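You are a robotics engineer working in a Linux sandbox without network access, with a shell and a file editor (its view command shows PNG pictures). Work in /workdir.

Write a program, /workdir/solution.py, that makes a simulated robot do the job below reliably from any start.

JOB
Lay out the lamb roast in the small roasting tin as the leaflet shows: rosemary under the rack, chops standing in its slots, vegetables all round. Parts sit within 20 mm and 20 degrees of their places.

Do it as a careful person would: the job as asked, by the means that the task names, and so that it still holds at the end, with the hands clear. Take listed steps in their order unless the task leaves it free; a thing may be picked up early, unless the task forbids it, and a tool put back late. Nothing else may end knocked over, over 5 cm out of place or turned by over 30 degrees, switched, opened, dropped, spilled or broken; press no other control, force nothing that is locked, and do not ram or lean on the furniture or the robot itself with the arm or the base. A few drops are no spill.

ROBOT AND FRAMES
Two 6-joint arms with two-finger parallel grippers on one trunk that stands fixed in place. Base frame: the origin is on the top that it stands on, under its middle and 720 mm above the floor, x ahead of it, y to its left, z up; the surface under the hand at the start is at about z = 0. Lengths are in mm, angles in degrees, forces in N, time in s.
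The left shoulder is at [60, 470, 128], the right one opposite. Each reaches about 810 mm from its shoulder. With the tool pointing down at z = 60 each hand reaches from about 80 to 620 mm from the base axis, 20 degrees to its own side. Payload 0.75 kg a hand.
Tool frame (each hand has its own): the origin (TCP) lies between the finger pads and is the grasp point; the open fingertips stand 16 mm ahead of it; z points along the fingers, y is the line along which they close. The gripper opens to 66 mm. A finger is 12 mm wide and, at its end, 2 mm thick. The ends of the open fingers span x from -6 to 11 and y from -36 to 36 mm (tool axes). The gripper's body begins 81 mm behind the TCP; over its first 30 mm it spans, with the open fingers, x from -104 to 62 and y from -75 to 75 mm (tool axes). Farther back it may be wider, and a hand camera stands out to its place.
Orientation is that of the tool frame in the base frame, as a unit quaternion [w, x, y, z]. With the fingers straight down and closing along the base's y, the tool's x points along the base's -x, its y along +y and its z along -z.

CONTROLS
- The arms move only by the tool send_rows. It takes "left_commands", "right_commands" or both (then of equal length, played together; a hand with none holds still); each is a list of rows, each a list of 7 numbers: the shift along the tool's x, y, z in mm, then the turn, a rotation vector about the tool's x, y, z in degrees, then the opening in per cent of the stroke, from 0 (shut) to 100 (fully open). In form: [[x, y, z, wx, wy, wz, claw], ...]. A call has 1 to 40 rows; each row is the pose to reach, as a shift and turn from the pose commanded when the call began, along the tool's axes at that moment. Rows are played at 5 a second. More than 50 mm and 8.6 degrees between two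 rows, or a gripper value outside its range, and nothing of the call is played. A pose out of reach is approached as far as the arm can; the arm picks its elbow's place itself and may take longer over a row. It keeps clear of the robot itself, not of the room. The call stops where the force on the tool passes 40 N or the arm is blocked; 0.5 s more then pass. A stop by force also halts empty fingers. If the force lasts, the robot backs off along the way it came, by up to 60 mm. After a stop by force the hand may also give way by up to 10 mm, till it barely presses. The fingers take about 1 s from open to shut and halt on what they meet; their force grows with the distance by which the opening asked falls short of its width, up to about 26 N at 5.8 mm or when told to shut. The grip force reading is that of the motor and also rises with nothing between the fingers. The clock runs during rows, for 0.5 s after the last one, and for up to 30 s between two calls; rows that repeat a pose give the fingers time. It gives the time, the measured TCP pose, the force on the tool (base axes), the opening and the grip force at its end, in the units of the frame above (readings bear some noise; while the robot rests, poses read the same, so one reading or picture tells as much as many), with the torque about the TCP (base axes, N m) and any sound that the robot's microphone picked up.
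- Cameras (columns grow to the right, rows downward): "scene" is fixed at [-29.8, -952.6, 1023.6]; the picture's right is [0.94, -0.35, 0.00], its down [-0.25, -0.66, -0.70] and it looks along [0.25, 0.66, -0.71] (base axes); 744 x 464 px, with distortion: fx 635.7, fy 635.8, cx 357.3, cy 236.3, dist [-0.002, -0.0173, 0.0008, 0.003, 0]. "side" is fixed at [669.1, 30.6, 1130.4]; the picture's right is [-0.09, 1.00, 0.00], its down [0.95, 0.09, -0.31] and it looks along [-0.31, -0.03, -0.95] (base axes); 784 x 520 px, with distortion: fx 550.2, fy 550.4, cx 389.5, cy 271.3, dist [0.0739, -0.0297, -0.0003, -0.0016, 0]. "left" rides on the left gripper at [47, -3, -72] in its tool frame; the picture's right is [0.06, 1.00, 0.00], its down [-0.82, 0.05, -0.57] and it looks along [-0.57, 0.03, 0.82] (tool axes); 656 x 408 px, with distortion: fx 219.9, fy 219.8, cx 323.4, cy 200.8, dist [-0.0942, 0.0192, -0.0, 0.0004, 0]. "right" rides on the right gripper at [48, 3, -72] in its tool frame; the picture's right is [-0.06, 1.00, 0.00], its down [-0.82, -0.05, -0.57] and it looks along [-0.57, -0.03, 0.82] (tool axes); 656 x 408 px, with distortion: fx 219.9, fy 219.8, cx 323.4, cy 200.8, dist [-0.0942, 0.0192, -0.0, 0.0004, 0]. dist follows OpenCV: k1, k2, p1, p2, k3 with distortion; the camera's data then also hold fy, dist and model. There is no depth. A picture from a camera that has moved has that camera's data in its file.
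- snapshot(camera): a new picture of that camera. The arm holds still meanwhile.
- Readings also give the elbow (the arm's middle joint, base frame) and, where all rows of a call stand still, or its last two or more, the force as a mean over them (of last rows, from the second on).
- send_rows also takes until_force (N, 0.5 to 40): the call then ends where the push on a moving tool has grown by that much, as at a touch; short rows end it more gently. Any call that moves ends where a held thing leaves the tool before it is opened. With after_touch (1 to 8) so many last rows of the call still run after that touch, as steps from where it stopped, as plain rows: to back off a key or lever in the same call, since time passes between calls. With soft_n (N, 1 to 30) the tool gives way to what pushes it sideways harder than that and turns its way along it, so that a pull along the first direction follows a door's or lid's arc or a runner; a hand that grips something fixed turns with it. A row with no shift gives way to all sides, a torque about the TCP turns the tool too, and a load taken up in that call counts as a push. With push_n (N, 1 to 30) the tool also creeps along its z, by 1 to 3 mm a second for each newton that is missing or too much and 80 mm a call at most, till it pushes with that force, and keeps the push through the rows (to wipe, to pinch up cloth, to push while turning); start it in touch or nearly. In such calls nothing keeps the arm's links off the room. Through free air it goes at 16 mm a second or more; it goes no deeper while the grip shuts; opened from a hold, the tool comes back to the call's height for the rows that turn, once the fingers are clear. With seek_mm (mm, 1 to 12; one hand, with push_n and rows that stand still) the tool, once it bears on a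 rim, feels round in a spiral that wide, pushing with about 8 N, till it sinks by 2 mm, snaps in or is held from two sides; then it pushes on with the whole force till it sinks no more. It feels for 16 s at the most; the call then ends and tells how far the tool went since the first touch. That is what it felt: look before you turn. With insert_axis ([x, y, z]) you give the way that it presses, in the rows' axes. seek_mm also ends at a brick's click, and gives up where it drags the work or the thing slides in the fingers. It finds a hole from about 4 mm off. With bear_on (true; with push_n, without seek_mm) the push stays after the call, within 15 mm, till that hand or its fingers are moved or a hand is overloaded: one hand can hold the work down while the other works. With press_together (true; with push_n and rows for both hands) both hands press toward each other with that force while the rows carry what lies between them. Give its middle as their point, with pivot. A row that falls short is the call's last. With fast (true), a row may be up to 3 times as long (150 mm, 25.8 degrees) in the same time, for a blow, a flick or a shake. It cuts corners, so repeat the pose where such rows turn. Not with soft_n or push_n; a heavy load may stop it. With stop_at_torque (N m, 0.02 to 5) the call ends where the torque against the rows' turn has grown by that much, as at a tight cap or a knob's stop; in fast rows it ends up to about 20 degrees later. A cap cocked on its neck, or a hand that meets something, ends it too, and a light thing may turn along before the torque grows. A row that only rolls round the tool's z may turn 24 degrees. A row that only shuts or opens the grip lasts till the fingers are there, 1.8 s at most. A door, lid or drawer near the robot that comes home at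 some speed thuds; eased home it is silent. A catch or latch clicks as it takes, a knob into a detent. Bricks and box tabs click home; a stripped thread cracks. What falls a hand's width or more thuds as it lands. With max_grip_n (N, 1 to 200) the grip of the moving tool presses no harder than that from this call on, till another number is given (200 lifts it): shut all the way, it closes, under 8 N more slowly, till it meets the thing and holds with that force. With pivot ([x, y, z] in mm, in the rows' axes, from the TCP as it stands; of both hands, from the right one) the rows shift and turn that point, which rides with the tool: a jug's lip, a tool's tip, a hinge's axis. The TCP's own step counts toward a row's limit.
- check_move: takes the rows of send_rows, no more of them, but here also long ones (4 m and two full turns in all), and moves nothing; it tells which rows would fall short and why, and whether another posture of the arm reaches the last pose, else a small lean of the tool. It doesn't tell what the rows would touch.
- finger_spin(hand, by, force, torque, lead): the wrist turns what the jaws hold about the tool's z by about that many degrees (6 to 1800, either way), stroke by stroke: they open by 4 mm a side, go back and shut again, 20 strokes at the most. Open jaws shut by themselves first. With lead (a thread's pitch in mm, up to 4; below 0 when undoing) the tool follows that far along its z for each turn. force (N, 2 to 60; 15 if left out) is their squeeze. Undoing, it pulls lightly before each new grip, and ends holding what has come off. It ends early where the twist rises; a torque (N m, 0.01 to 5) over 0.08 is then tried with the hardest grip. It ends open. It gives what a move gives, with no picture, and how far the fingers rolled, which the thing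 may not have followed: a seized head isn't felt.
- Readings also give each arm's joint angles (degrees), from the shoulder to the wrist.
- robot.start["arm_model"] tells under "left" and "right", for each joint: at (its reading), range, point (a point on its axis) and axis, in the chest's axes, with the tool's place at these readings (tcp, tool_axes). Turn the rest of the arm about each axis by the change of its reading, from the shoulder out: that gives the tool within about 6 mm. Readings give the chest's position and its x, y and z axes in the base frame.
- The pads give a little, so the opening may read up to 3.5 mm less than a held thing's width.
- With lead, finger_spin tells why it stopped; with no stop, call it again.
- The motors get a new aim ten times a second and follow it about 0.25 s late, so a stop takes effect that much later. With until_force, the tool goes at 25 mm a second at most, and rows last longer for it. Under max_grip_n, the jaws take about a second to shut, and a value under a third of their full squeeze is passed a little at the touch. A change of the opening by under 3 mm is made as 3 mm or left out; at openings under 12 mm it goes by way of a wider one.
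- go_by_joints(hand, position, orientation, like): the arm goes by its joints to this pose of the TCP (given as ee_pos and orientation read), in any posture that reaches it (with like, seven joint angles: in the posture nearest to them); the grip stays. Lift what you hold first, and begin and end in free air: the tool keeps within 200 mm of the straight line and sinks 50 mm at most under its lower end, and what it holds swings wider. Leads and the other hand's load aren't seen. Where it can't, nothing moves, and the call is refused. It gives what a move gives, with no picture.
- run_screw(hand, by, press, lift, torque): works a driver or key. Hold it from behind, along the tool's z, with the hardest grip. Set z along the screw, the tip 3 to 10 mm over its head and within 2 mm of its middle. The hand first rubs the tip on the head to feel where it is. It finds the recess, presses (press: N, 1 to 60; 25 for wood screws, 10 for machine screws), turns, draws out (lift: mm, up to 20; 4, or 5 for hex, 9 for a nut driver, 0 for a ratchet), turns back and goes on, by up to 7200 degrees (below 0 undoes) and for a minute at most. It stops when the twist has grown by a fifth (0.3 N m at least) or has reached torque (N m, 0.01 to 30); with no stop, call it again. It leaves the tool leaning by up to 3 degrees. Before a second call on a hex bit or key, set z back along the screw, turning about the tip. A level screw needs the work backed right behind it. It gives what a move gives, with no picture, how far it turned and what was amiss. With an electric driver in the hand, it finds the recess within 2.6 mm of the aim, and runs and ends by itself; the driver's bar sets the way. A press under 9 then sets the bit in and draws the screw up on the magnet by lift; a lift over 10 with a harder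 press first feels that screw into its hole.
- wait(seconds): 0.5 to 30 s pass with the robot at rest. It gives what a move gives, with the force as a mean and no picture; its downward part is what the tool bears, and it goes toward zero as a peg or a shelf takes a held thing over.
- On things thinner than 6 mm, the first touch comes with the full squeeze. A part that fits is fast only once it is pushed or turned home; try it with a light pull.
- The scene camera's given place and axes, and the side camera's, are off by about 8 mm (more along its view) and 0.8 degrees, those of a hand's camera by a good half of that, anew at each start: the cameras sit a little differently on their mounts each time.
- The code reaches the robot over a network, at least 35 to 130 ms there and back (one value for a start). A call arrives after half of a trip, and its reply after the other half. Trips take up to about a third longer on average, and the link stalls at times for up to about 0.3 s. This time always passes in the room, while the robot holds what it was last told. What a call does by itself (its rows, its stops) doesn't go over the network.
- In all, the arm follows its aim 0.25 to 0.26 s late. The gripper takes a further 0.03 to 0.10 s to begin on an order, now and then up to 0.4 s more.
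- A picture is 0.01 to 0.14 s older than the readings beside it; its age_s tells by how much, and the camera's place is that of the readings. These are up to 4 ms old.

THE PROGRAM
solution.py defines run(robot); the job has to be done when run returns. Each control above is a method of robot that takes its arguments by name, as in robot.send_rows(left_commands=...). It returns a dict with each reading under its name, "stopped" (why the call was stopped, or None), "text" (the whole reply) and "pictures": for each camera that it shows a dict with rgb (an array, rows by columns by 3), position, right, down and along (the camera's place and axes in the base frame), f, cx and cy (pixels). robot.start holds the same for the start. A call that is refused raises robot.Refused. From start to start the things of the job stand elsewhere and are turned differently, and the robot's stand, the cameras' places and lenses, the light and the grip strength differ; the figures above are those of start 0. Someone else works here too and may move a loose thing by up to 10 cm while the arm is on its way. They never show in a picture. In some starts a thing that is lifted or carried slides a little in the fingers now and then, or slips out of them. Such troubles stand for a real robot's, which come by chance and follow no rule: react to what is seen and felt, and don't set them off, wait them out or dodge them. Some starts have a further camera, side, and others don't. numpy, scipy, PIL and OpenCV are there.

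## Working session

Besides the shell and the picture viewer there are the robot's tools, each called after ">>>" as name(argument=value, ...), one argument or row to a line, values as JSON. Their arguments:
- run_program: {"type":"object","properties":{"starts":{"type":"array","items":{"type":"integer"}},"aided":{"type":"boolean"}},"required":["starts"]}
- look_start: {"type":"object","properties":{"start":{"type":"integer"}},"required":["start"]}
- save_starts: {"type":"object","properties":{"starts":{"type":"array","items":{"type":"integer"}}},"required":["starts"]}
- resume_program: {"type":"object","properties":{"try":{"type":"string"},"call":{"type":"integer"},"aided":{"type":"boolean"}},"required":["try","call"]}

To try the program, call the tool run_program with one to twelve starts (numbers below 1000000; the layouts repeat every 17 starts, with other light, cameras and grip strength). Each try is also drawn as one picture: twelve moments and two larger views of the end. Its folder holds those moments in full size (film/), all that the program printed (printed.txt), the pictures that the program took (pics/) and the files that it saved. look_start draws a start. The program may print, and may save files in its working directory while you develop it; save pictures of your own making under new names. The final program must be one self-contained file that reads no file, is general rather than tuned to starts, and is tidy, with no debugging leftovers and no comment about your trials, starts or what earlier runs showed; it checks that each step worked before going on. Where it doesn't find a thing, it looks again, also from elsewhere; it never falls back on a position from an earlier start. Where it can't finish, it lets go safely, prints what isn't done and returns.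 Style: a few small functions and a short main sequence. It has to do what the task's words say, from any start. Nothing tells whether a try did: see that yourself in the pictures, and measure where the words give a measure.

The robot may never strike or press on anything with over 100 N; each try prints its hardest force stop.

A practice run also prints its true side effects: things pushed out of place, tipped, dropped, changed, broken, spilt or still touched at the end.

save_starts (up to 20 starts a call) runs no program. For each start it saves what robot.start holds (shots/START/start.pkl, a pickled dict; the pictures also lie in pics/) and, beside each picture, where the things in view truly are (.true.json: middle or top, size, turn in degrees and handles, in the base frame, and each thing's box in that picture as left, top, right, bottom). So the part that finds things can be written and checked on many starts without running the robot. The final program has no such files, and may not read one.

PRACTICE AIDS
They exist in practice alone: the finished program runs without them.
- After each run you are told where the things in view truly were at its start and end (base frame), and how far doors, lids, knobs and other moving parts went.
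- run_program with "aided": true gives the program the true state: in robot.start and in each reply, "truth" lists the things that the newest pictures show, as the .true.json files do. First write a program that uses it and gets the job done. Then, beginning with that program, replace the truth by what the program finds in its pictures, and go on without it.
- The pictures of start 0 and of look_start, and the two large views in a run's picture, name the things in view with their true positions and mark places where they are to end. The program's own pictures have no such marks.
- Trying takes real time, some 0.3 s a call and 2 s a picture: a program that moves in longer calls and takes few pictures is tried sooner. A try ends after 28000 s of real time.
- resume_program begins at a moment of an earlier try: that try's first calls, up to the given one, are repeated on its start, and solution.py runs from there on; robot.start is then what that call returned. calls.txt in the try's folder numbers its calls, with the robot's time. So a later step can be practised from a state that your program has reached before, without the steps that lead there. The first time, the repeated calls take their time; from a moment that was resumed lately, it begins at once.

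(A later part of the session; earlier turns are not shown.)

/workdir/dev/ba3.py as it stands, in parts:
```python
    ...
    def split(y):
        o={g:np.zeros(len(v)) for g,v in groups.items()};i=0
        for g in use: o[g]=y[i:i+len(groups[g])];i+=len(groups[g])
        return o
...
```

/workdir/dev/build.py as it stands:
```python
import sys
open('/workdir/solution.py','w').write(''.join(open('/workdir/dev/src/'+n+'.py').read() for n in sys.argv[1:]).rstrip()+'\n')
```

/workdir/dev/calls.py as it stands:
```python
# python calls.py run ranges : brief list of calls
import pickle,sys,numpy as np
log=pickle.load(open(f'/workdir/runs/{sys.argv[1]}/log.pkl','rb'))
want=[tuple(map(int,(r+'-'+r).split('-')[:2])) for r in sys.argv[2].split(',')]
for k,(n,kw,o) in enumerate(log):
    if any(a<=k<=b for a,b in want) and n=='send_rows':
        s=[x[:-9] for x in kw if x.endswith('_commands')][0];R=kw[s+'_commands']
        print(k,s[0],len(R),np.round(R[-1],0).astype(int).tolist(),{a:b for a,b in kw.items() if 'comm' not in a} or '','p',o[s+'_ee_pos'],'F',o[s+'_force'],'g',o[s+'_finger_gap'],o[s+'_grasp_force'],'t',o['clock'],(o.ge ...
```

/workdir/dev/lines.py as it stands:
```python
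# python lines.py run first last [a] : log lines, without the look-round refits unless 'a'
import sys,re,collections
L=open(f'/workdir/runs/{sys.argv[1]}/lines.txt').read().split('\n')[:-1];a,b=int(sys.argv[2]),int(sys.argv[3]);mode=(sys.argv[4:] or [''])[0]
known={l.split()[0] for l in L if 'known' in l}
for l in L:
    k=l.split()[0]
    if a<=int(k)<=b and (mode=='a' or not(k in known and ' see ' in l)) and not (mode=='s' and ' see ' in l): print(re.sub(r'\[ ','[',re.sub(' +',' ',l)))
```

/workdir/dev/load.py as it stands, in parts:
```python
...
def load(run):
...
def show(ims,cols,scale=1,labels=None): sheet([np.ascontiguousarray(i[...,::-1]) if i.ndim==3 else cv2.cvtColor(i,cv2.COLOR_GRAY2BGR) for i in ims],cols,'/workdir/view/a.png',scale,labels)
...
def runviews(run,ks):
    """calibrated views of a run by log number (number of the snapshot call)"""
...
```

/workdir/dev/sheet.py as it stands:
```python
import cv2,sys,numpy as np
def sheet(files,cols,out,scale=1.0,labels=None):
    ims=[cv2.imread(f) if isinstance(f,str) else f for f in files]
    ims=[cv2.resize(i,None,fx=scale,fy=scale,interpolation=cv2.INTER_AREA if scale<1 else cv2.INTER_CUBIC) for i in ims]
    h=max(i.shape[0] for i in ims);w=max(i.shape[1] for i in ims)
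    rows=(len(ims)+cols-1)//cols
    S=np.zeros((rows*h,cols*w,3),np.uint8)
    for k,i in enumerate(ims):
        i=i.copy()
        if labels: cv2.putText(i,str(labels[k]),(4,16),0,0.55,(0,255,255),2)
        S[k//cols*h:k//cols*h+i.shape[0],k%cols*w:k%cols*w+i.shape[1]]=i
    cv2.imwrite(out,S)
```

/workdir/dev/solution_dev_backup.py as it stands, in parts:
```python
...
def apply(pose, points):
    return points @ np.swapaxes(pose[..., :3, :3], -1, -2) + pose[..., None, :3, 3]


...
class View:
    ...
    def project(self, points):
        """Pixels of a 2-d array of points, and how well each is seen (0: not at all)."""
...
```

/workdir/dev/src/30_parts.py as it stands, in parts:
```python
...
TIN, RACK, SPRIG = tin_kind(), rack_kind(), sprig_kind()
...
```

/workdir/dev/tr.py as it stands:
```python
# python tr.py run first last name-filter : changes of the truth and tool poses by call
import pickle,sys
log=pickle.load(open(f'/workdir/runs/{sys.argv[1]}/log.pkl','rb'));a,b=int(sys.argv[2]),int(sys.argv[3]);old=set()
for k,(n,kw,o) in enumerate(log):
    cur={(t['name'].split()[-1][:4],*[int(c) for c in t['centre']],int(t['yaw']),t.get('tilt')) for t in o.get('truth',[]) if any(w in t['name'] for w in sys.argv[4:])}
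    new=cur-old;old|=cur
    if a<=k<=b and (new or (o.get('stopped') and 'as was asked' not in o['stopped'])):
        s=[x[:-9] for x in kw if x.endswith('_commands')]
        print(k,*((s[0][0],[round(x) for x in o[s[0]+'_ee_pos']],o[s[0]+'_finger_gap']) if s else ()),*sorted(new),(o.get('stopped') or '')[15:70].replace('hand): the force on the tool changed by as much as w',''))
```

View /workdir/runs/016_start50/film.png

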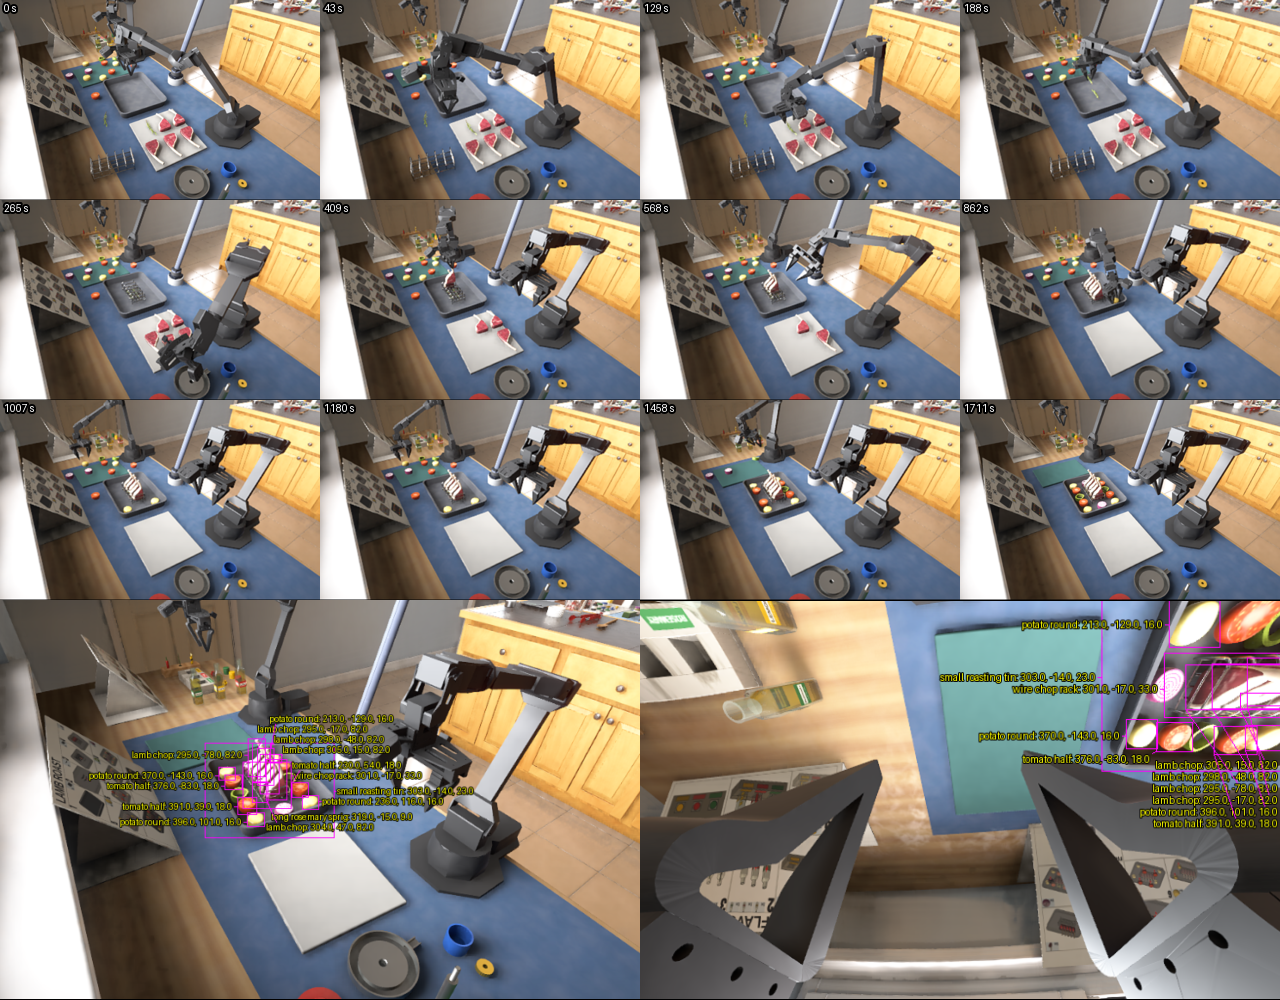

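```bash
cd /workdir/dev; python lines.py 016_start42 0 335 | grep -B7 -A5 SETBACK | cut -c1-110; echo; python lines.py 016_start43 0 300 | grep -B7 -A1 SETBACK | cut -c1-110; python lines.py 016_start43 398 440 | cut -c1-110; python lines.py 016_start50 305 332 | cut -c1-110 | head -1;  python tr.py 016_start50 323 334 chop | cut -c1-100; python lines.py 016_start42 470 500 | cut -c1-110
```

```text
80 see tin 0.67 [-0.2 -0.1 0.8 -0.2] at [386.4 -83.7 -0.9]
80 see sprig 0.43 [4.7 -1.2 0.2 -6.5] at [390.6 -99. 1. ]
80 sprig left 3.9 [414.9 197.3 17.3] -> [387.5 -67.6 0.8] lean 20 20
82 see sprig 0.39 [4.9 0.3 -0.7 -0.6] at [414.7 195.3 10.1]
84 see sprig 0.34 [-4.1 -1.8 0.6 2. ] at [418.8 197.3 10.7]
92 down 10.0 [0.5 -0.8 1.1] [0.1 -0.2 -0.1]
93 gap 23.2 2.6
96 SETBACK the left arm was stopped in row 6 (left hand): the held thing left the tool; the commanded pose is 
106 known ti ch ch ch ch ch pe pe on on to to to to po po po po sp ra sp
106 sprig left 3.3 [411.1 194. 17.9] -> [387.1 -67.3 1.3] lean 15 15
108 see sprig 0.32 [0.1 1. -0.4 -5.3] at [416.1 192.6 11. ]
110 see sprig 0.37 [-0.7 -0.6 0. 2. ] at [416.8 193.3 11.1]
118 down 6.4 [-1. -0.7 -0.1] [-0. -0.1 0.4]

100 gap 19.6
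108 down 11.1 [-1.1 0.3 1.7] [0.3 0. -0.1]
112 see tin 0.61 [0.5 4.1 -0.4 -0.1] at [284.8 23.8 -1.3]
112 see sprig 0.34 [-3.9 1.3 -0.6 -0.4] at [291.2 11.4 1. ]
112 rack left 0.0 [540.6 375.1 30.7] -> [284.6 27.9 1.6] lean 0 0
114 see rack 0.35 [-0.1 -0.9 -1.4 -0.6] at [541.1 374.4 -3.7]
116 see rack 0.10 [-0.5 -0. -0.8 -0.2] at [540.8 374. -4.5]
116 SETBACK the rack is not where it was
127 known ti ch ch ch ch ch pe pe on on to to to to po po po po sp sp ra
398 gap 9.2
406 down 10.7 [-1.4 0.2 -0.5] [-0. 0.4 0.5]
408 chop left 16.1 [306.7 207.7 11. ] -> [528. 228.3 11. ] lean 0 0
410 see chop 0.00 [1. 9.8 1.7 -0. ] at [347.2 200.2 10. ]
410 SETBACK the chop is not where it was
420 known ti ch ch ch ch ch pe pe on on to to to to po po po po sp sp ra
420 chop left 16.1 [306.6 203. 10.8] -> [495.6 164.2 11. ] lean 0 0
422 see chop 0.00 [1. 0.2 -0.3 -0. ] at [347.2 201.7 9.8]
422 SETBACK the chop is not where it was
432 known ti ch ch ch ch ch pe pe on on to to to to po po po po sp sp ra
432 chop left 16.1 [306.3 202.7 10.3] -> [516.4 233.4 11. ] lean 0 0
434 see chop 0.00 [0.1 0.1 -1.3 -0. ] at [348. 201.9 10.2]
434 SETBACK the chop is not where it was
306 down 10.5 [-4.6 -2.4 2.3] [1.1 -0.4 0.5]
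323 l [292, 229, 78] 9.5 ('chop', 313, 277, 75, 160, 90) 
324 l [510, 337, 210] 9.5 ('chop', 521, 332, 160, -71, 3) 
325 l [493, 329, 165] 9.5 ('chop', 503, 325, 115, -71, 3) 
326 l [489, 327, 155] 9.5 ('chop', 499, 324, 106, -71, 3) 
327 l [487, 326, 152] 9.5 ('chop', 499, 322, 103, -71, 4) 
328 l [482, 326, 141] 9.5 ('chop', 493, 321, 92, -71, 3) 
329 l [480, 323, 130] 9.5 ('chop', 491, 319, 81, -71, 3) 
330 l [479, 323, 121] 9.5 ('chop', 489, 319, 72, -71, 3) 
331 l [479, 322, 120] 9.5 ('chop', 489, 318, 72, -70, 3) 
332 l [493, 328, 155] 9.5 ('chop', 502, 325, 106, -71, 1) 
333 l [297, 221, 146] 9.5 ('chop', 319, 268, 143, 24, 90) 
334 l [292, 225, 99] 9.5 ('chop', 314, 272, 96, -58, 90) 
471 see chop 0.34 [0. 0.1 -3. 0.9] at [326.5 315.8 19.2]
473 see chop 0.17 [1.8 -8.6 -7.1 -1.2] at [322.3 326. 17. ]
473 SETBACK the chop is not where it was
484 known ti ch ch ch ch ch pe pe on on to to to to po po po po sp ra sp
484 chop right 16.4 [312. 277.3 11.7] -> [180. -230. 0.] lean 56 44
489 see chop 0.12 [1.1 -7.1 0.5 -2.7] at [318.9 316.1 16.4]
489 SETBACK the chop is not where it was
500 known ti ch ch ch ch ch pe pe on on to to to to po po po po sp ra sp
500 chop right 16.4 [311.3 275.9 12.2] -> [160. -140. 0.] lean 56 44
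```

```bash
cd /workdir/dev; python lines.py 016_start42 400 470 | grep -v "gap\|see" | cut -c1-110; python tr.py 016_start42 392 470 chop | grep "23, \|24, \|90)" | cut -c1-120 | head; python tr.py 016_start42 88 97 sprig; python lines.py 016_start50 305 312 | cut -c1-110; python - <<'E'
exec(open('load.py').read())
ims=[]
for run,ks in (('016_start50',(583,330-6)),('016_start43',(113,115,409)),('016_start42',(470,472,488))):
    V,log,S=runviews(run,None);T=[p for n,p,b in S['last'] if n=='tin'][0]
    for k in ks:
        v=V[min(V,key=lambda j:abs(j-k))];im=v.rgb.copy();px,q=v.project(apply(T,TIN.edges[:,0])[None])
        for p,w in zip(px[0],q[0]): cv2.circle(im,tuple(int(a) for a in p),1,(255,255,0) if w>0 else (255,0,0),-1)
        ims.append(im[:300])
show(ims,3,0.65)
E
```

```text
404 down 2.7 [0.4 0. 1.5] [-0.2 -0. 0.2]
419 down 13.4 [0.9 1.2 -1.2] [0.6 -0.7 0.2]
423 chop right 16.6 [305.7 277.2 14.5] -> [170. -140. 0.] lean 56 44
425 SETBACK the chop is not where it was
436 known ti ch ch ch ch ch pe pe on on to to to to po po po po sp ra sp
436 chop right 16.6 [311.8 275.6 13.3] -> [150. -280. 0.] lean 56 44
441 SETBACK the chop is not where it was
452 known ti ch ch ch ch ch pe pe on on to to to to po po po po sp ra sp
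452 chop right 16.4 [311.4 275.9 12.1] -> [180. -150. 0.] lean 56 44
457 SETBACK the chop is not where it was
468 known ti ch ch ch ch ch pe pe on on to to to to po po po po sp ra sp
468 chop right 18.1 [308.6 276.9 11.7] -> [170. -250. 0.] lean 56 44
412 r [351, -94, 167] 8.9 ('chop', 350, -80, 124, -2, 1) 
92 l [424, 204, 30] 23.2 ('spri', 418, 201, 17, -175, 0) 
93 l [419, 203, 77] 0.8 ('spri', 414, 195, 17, -167, 0) 6 (left hand): the held thing left the tool; the comman
306 down 10.5 [-4.6 -2.4 2.3] [1.1 -0.4 0.5]
310 see tin 0.67 [0.4 0.2 -0.2 -0.1] at [299.7 -13.8 -0.8]
310 see chop 0.27 [1.3 -4.3 1.2 4.1] at [293.6 -13.2 25.4]
310 chop left 7.1 [289.8 286.2 21. ] -> [480. 320. 0.] lean 30 62
312 see chop 0.27 [0.1 9.5 0.5 0. ] at [311.9 322. 20.9]
```

View /workdir/view/a.png

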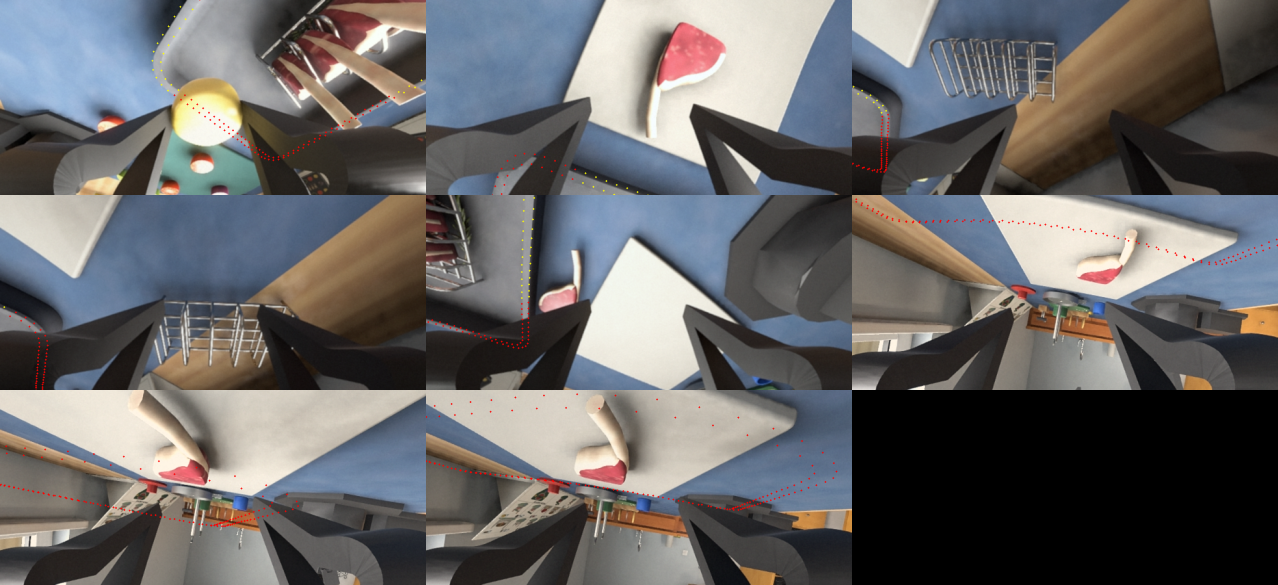

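```bash
cd /workdir/dev; python calls.py 016_start50 324-331,372-376 | sed 's/ g .* t / t/'; python - <<'E'
import pickle,glob,numpy as np
# F_z in free descent steps (a step followed by at least two more steps), vs progress
A=[];B=[]
for f in glob.glob('/workdir/runs/016*/log.pkl'):
    log=pickle.load(open(f,'rb'));D=[int(l.split()[0])-1 for l in open(f.replace('log.pkl','lines.txt')) if l.split()[1]=='down']
    for k in D:
        s=[x[:-9] for x in log[k][1] if x.endswith('_commands')][0]
        for j in (2,3,4):
            if log[k-j][0]=='send_rows' and log[k-j-1][0]=='send_rows': A.append(log[k-j][2][s+'_force'][2])
        B.append(log[k][2][s+'_force'][2])
    print(f[14:25],log[330][2]['left_joint angles'] if '50' in f else '',np.percentile(A,[5,50,95,99,100]).round(1),np.percentile(B,[5,25,50,75,95,100]).round(1));A=[];B=[]
E
grep -h "down" ../runs/016_start*/lines.txt | awk '{gsub(/\[/," ");gsub(/\]/," "); if ($6>4.5) print}' | cut -c1-60 | head -20
```

```text
324 l 20 [129, 229, -83, 17, -92, -18, 0]  p [510.5, 336.8, 210.2] F [11.0, 1.8, -0.6] t528.0 
325 l 5 [44, -3, 25, -1, 1, 0, 0]  p [492.9, 329.3, 165.1] F [9.6, 1.6, -2.4] t529.6 
326 l 3 [10, 0, 6, 0, 0, 0, 0]  p [488.7, 327.3, 155.1] F [8.1, 1.2, -2.3] t530.7 
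327 l 2 [9, 1, 5, 0, 0, 0, 0]  p [487.3, 325.9, 152.0] F [3.3, -0.3, 0.0] t531.7 
328 l 3 [13, 1, 6, 0, 0, -1, 0]  p [482.4, 325.5, 141.4] F [1.1, 1.3, 3.1] t532.9 
329 l 3 [11, 2, 7, 0, 0, 0, 0]  p [480.5, 323.2, 129.6] F [0.7, 1.3, 3.0] t534.0 
330 l 2 [9, 1, 4, 0, 0, 0, 0]  p [478.6, 322.8, 120.8] F [1.5, 1.5, 3.6] t535.0 
331 l 2 [8, 0, 3, 0, 0, 0, 0]  p [479.1, 322.0, 119.9] F [3.9, 0.9, 9.5] t535.9 
372 l 2 [7, 0, 6, 0, 0, 0, 0]  p [474.4, 215.6, 137.5] F [10.7, -2.1, -0.6] t616.3 
373 l 2 [9, 1, 5, 0, 0, 0, 0]  p [470.1, 215.8, 127.9] F [10.4, -2.6, -1.3] t617.3 
374 l 2 [8, 2, 4, 0, 0, 0, 0]  p [470.4, 217.6, 123.7] F [8.5, -1.0, -1.0] t618.2 
375 l 3 [10, 1, 8, 0, 0, -1, 0]  p [468.7, 218.7, 117.9] F [5.4, -0.5, 3.1] t619.4 
376 l 3 [9, 0, 8, 1, 0, 0, 0]  p [469.5, 217.5, 116.9] F [6.7, 0.5, 12.3] t620.5 
016_start43  [-0.3  2.8  4.   4.6  4.8] [ 0.5  3.7  8.3 10.8 14.6 21.5]
016_start50 [-3.9, 17.7, 0.0, 109.5, 70.5, 68.6, -100.0] [-1.   2.8  4.2  4.4  4.8] [ 2.2  3.7  8.  10.2 16.  24.9]
016_start42  [-1.9  2.4  3.7  4.2  4.4] [-1.4  2.8  6.4 10.2 14.3 26.5]
332   down 9.5   5.7  0.1 14.    -0.1 -1.   0.2 
345 SETBACK the chop did not get down to its place
366   down 20.6  3.2 0.5 5.5    0.8 -0.3  1.9 
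377   down 12.3   4.9 -0.9 11.6   -1.  -1.3  0.  
390 SETBACK the chop did not get down to its place
411   down 24.9  3.3 1.1 6.7    0.7 -0.2 -0.2 
711   down 10.9  0.2 0.  5.1   -0.1  0.2 -0.1 
921   down 2.8  3.  0.7 4.6   -0.5  0.2  0.3 
1005   down 8.8  1.9 0.2 5.2   -0.5  0.3  0.2 
```

```bash
cd /workdir/dev; ls -la . src; wc -l src/*; cat b.sh; cat ed.py
```

```text
.:
total 22312
drwxr-xr-x 3 agent agent     4096 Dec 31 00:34 .
drwxr-xr-x 9 agent agent     4096 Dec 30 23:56 ..
-rw-r--r-- 1 agent agent      143 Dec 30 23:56 b.sh
-rw-r--r-- 1 agent agent     3159 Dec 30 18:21 ba.py
-rw-r--r-- 1 agent agent     2597 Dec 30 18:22 ba2.py
-rw-r--r-- 1 agent agent     2065 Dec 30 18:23 ba3.py
-rw-r--r-- 1 agent agent     1858 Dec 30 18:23 ba4.py
-rw-r--r-- 1 agent agent      137 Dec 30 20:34 build.py
-rw-r--r-- 1 agent agent      747 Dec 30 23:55 c1.txt
-rw-r--r-- 1 agent agent      873 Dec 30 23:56 c2.txt
-rw-r--r-- 1 agent agent     1030 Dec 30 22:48 cache.py
-rw-r--r-- 1 agent agent    38479 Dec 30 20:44 cal0.pkl
-rw-r--r-- 1 agent agent    33247 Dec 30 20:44 cal1.pkl
-rw-r--r-- 1 agent agent    44911 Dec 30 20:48 cal10.pkl
-rw-r--r-- 1 agent agent    35839 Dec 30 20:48 cal11.pkl
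-rw-r--r-- 1 agent agent    39655 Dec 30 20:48 cal12.pkl
-rw-r--r-- 1 agent agent    37087 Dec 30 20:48 cal13.pkl
-rw-r--r-- 1 agent agent    35935 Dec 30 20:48 cal14.pkl
-rw-r--r-- 1 agent agent    26599 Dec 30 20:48 cal15.pkl
-rw-r--r-- 1 agent agent    30295 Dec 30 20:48 cal16.pkl
-rw-r--r-- 1 agent agent    34423 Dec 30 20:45 cal2.pkl
-rw-r--r-- 1 agent agent    33535 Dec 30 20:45 cal3.pkl
-rw-r--r-- 1 agent agent    29863 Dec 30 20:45 cal4.pkl
-rw-r--r-- 1 agent agent    35407 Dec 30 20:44 cal5.pkl
-rw-r--r-- 1 agent agent    46255 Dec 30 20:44 cal6.pkl
-rw-r--r-- 1 agent agent    32839 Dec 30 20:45 cal7.pkl
-rw-r--r-- 1 agent agent    29599 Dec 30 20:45 cal8.pkl
-rw-r--r-- 1 agent agent    31783 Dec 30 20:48 cal9.pkl
-rw-r--r-- 1 agent agent      646 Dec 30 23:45 calls.py
-rw-r--r-- 1 agent agent     1011 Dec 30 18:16 cam.py
-rw-r--r-- 1 agent agent      835 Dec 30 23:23 d1.txt
-rw-r--r-- 1 agent agent      760 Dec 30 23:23 d2.txt
-rw-r--r-- 1 agent agent     1009 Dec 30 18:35 data.py
-rw-r--r-- 1 agent agent     3959 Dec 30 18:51 design.py
lrwxrwxrwx 1 agent agent        1 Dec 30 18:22 dev -> .
-rw-r--r-- 1 agent agent      409 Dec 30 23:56 ed.py
-rw-r--r-- 1 agent agent     2293 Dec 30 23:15 fr.py
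-rw-r--r-- 1 agent agent     1468 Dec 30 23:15 fr2.py
-rw-r--r-- 1 agent agent  2561755 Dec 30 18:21 free0.pkl
-rw-r--r-- 1 agent agent  2551211 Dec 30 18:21 free12.pkl
-rw-r--r-- 1 agent agent  2528779 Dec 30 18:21 free9.pkl
-rw-r--r-- 1 agent agent     1244 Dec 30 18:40 hand.py
-rw-r--r-- 1 agent agent     1467 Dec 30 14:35 kin.py
-rw-r--r-- 1 agent agent     1131 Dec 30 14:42 leaf.py
-rw-r--r-- 1 agent agent 12168746 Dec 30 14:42 leaf_ims.pkl
-rw-r--r-- 1 agent agent      493 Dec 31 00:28 lines.py
-rw-r--r-- 1 agent agent     4427 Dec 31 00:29 load.py
-rw-r--r-- 1 agent agent    88612 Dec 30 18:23 model0.pkl
-rw-r--r-- 1 agent agent    82324 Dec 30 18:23 model12.pkl
-rw-r--r-- 1 agent agent    76324 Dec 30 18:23 model9.pkl
-rw-r--r-- 1 agent agent     4023 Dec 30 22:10 parts0.pkl
-rw-r--r-- 1 agent agent     4023 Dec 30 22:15 parts1.pkl
-rw-r--r-- 1 agent agent     4023 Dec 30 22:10 parts10.pkl
-rw-r--r-- 1 agent agent     4023 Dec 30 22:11 parts11.pkl
-rw-r--r-- 1 agent agent     4023 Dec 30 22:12 parts12.pkl
-rw-r--r-- 1 agent agent     3657 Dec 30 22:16 parts13.pkl
-rw-r--r-- 1 agent agent     4023 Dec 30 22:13 parts14.pkl
-rw-r--r-- 1 agent agent     4023 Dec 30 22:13 parts15.pkl
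-rw-r--r-- 1 agent agent     4023 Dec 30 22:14 parts16.pkl
-rw-r--r-- 1 agent agent     4023 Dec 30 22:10 parts2.pkl
-rw-r--r-- 1 agent agent     4023 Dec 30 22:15 parts3.pkl
-rw-r--r-- 1 agent agent     4023 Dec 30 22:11 parts4.pkl
-rw-r--r-- 1 agent agent     3840 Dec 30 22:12 parts5.pkl
-rw-r--r-- 1 agent agent     4023 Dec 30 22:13 parts6.pkl
-rw-r--r-- 1 agent agent     4023 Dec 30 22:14 parts7.pkl
-rw-r--r-- 1 agent agent     4023 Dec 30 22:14 parts8.pkl
-rw-r--r-- 1 agent agent     4023 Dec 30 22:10 parts9.pkl
-rw-r--r-- 1 agent agent      787 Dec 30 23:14 pics.py
-rw-r--r-- 1 agent agent     2148 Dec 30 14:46 probe_head.py
lrwxrwxrwx 1 agent agent        7 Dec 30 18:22 runs -> ../runs
-rw-r--r-- 1 agent agent      629 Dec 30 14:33 sheet.py
-rw-r--r-- 1 agent agent    54164 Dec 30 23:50 solution_dev_backup.py
drwxr-xr-x 2 agent agent     4096 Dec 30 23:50 src
-rw-r--r-- 1 agent agent     1600 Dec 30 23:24 t.py
-rw-r--r-- 1 agent agent      580 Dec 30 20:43 t_cal.py
-rw-r--r-- 1 agent agent     2041 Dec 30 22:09 t_find.py
-rw-r--r-- 1 agent agent     1043 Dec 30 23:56 t_hard.py
-rw-r--r-- 1 agent agent     1780 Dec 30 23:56 t_plan.py
-rw-r--r-- 1 agent agent     2714 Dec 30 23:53 t_probe.py
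-rw-r--r-- 1 agent agent      641 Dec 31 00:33 t_stand.py
-rw-r--r-- 1 agent agent      611 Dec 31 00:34 t_tilt.py
-rw-r--r-- 1 agent agent      809 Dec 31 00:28 tr.py
-rw-r--r-- 1 agent agent     3070 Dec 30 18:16 tracks.py
-rw-r--r-- 1 agent agent   654530 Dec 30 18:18 tracks0.pkl
-rw-r--r-- 1 agent agent   631218 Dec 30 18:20 tracks12.pkl
-rw-r--r-- 1 agent agent   559481 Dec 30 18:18 tracks9.pkl

src:
total 108
drwxr-xr-x 2 agent agent  4096 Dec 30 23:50 .
drwxr-xr-x 3 agent agent  4096 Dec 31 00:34 ..
-rw-r--r-- 1 agent agent  3335 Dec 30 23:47 10_geometry.py
-rw-r--r-- 1 agent agent  7827 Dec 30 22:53 20_views.py
-rw-r--r-- 1 agent agent  9113 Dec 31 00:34 30_parts.py
-rw-r--r-- 1 agent agent 10915 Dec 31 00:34 40_finding.py
-rw-r--r-- 1 agent agent  7651 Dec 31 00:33 50_planning.py
-rw-r--r-- 1 agent agent  3338 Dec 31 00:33 60_arm.py
-rw-r--r-- 1 agent agent 13800 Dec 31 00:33 70_job.py
-rw-r--r-- 1 agent agent 16044 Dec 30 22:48 cache.py
-rw-r--r-- 1 agent agent  1662 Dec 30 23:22 debug.py
-rw-r--r-- 1 agent agent  3071 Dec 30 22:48 exp1.py
-rw-r--r-- 1 agent agent  1619 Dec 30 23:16 exp2.py
-rw-r--r-- 1 agent agent  1241 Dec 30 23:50 exp3.py
-rw-r--r-- 1 agent agent  1630 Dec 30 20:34 probe_survey.py
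   85 src/10_geometry.py
  149 src/20_views.py
  159 src/30_parts.py
  212 src/40_finding.py
  139 src/50_planning.py
   78 src/60_arm.py
  294 src/70_job.py
    6 src/cache.py
   32 src/debug.py
   39 src/exp1.py
   26 src/exp2.py
   22 src/exp3.py
   30 src/probe_survey.py
 1271 total
cd /workdir/dev; python build.py 10_geometry 20_views 30_parts 40_finding 50_planning 60_arm 70_job debug; python -m py_compile ../solution.py
def sub(f,a,b,n=1):
    f=[x for x in __import__('glob').glob('/workdir/dev/src/'+f+'*.py')][0]
    s=open(f).read(); assert s.count(a)>=1,(f,a); open(f,'w').write(s.replace(a,b) if n==0 else s.replace(a,b,n))
def block(f,a,b,new):
    f=[x for x in __import__('glob').glob('/workdir/dev/src/'+f+'*.py')][0]
    s=open(f).read();i=s.index(a);j=s.index(b,i) if b else len(s);open(f,'w').write(s[:i]+new+s[j:])
```

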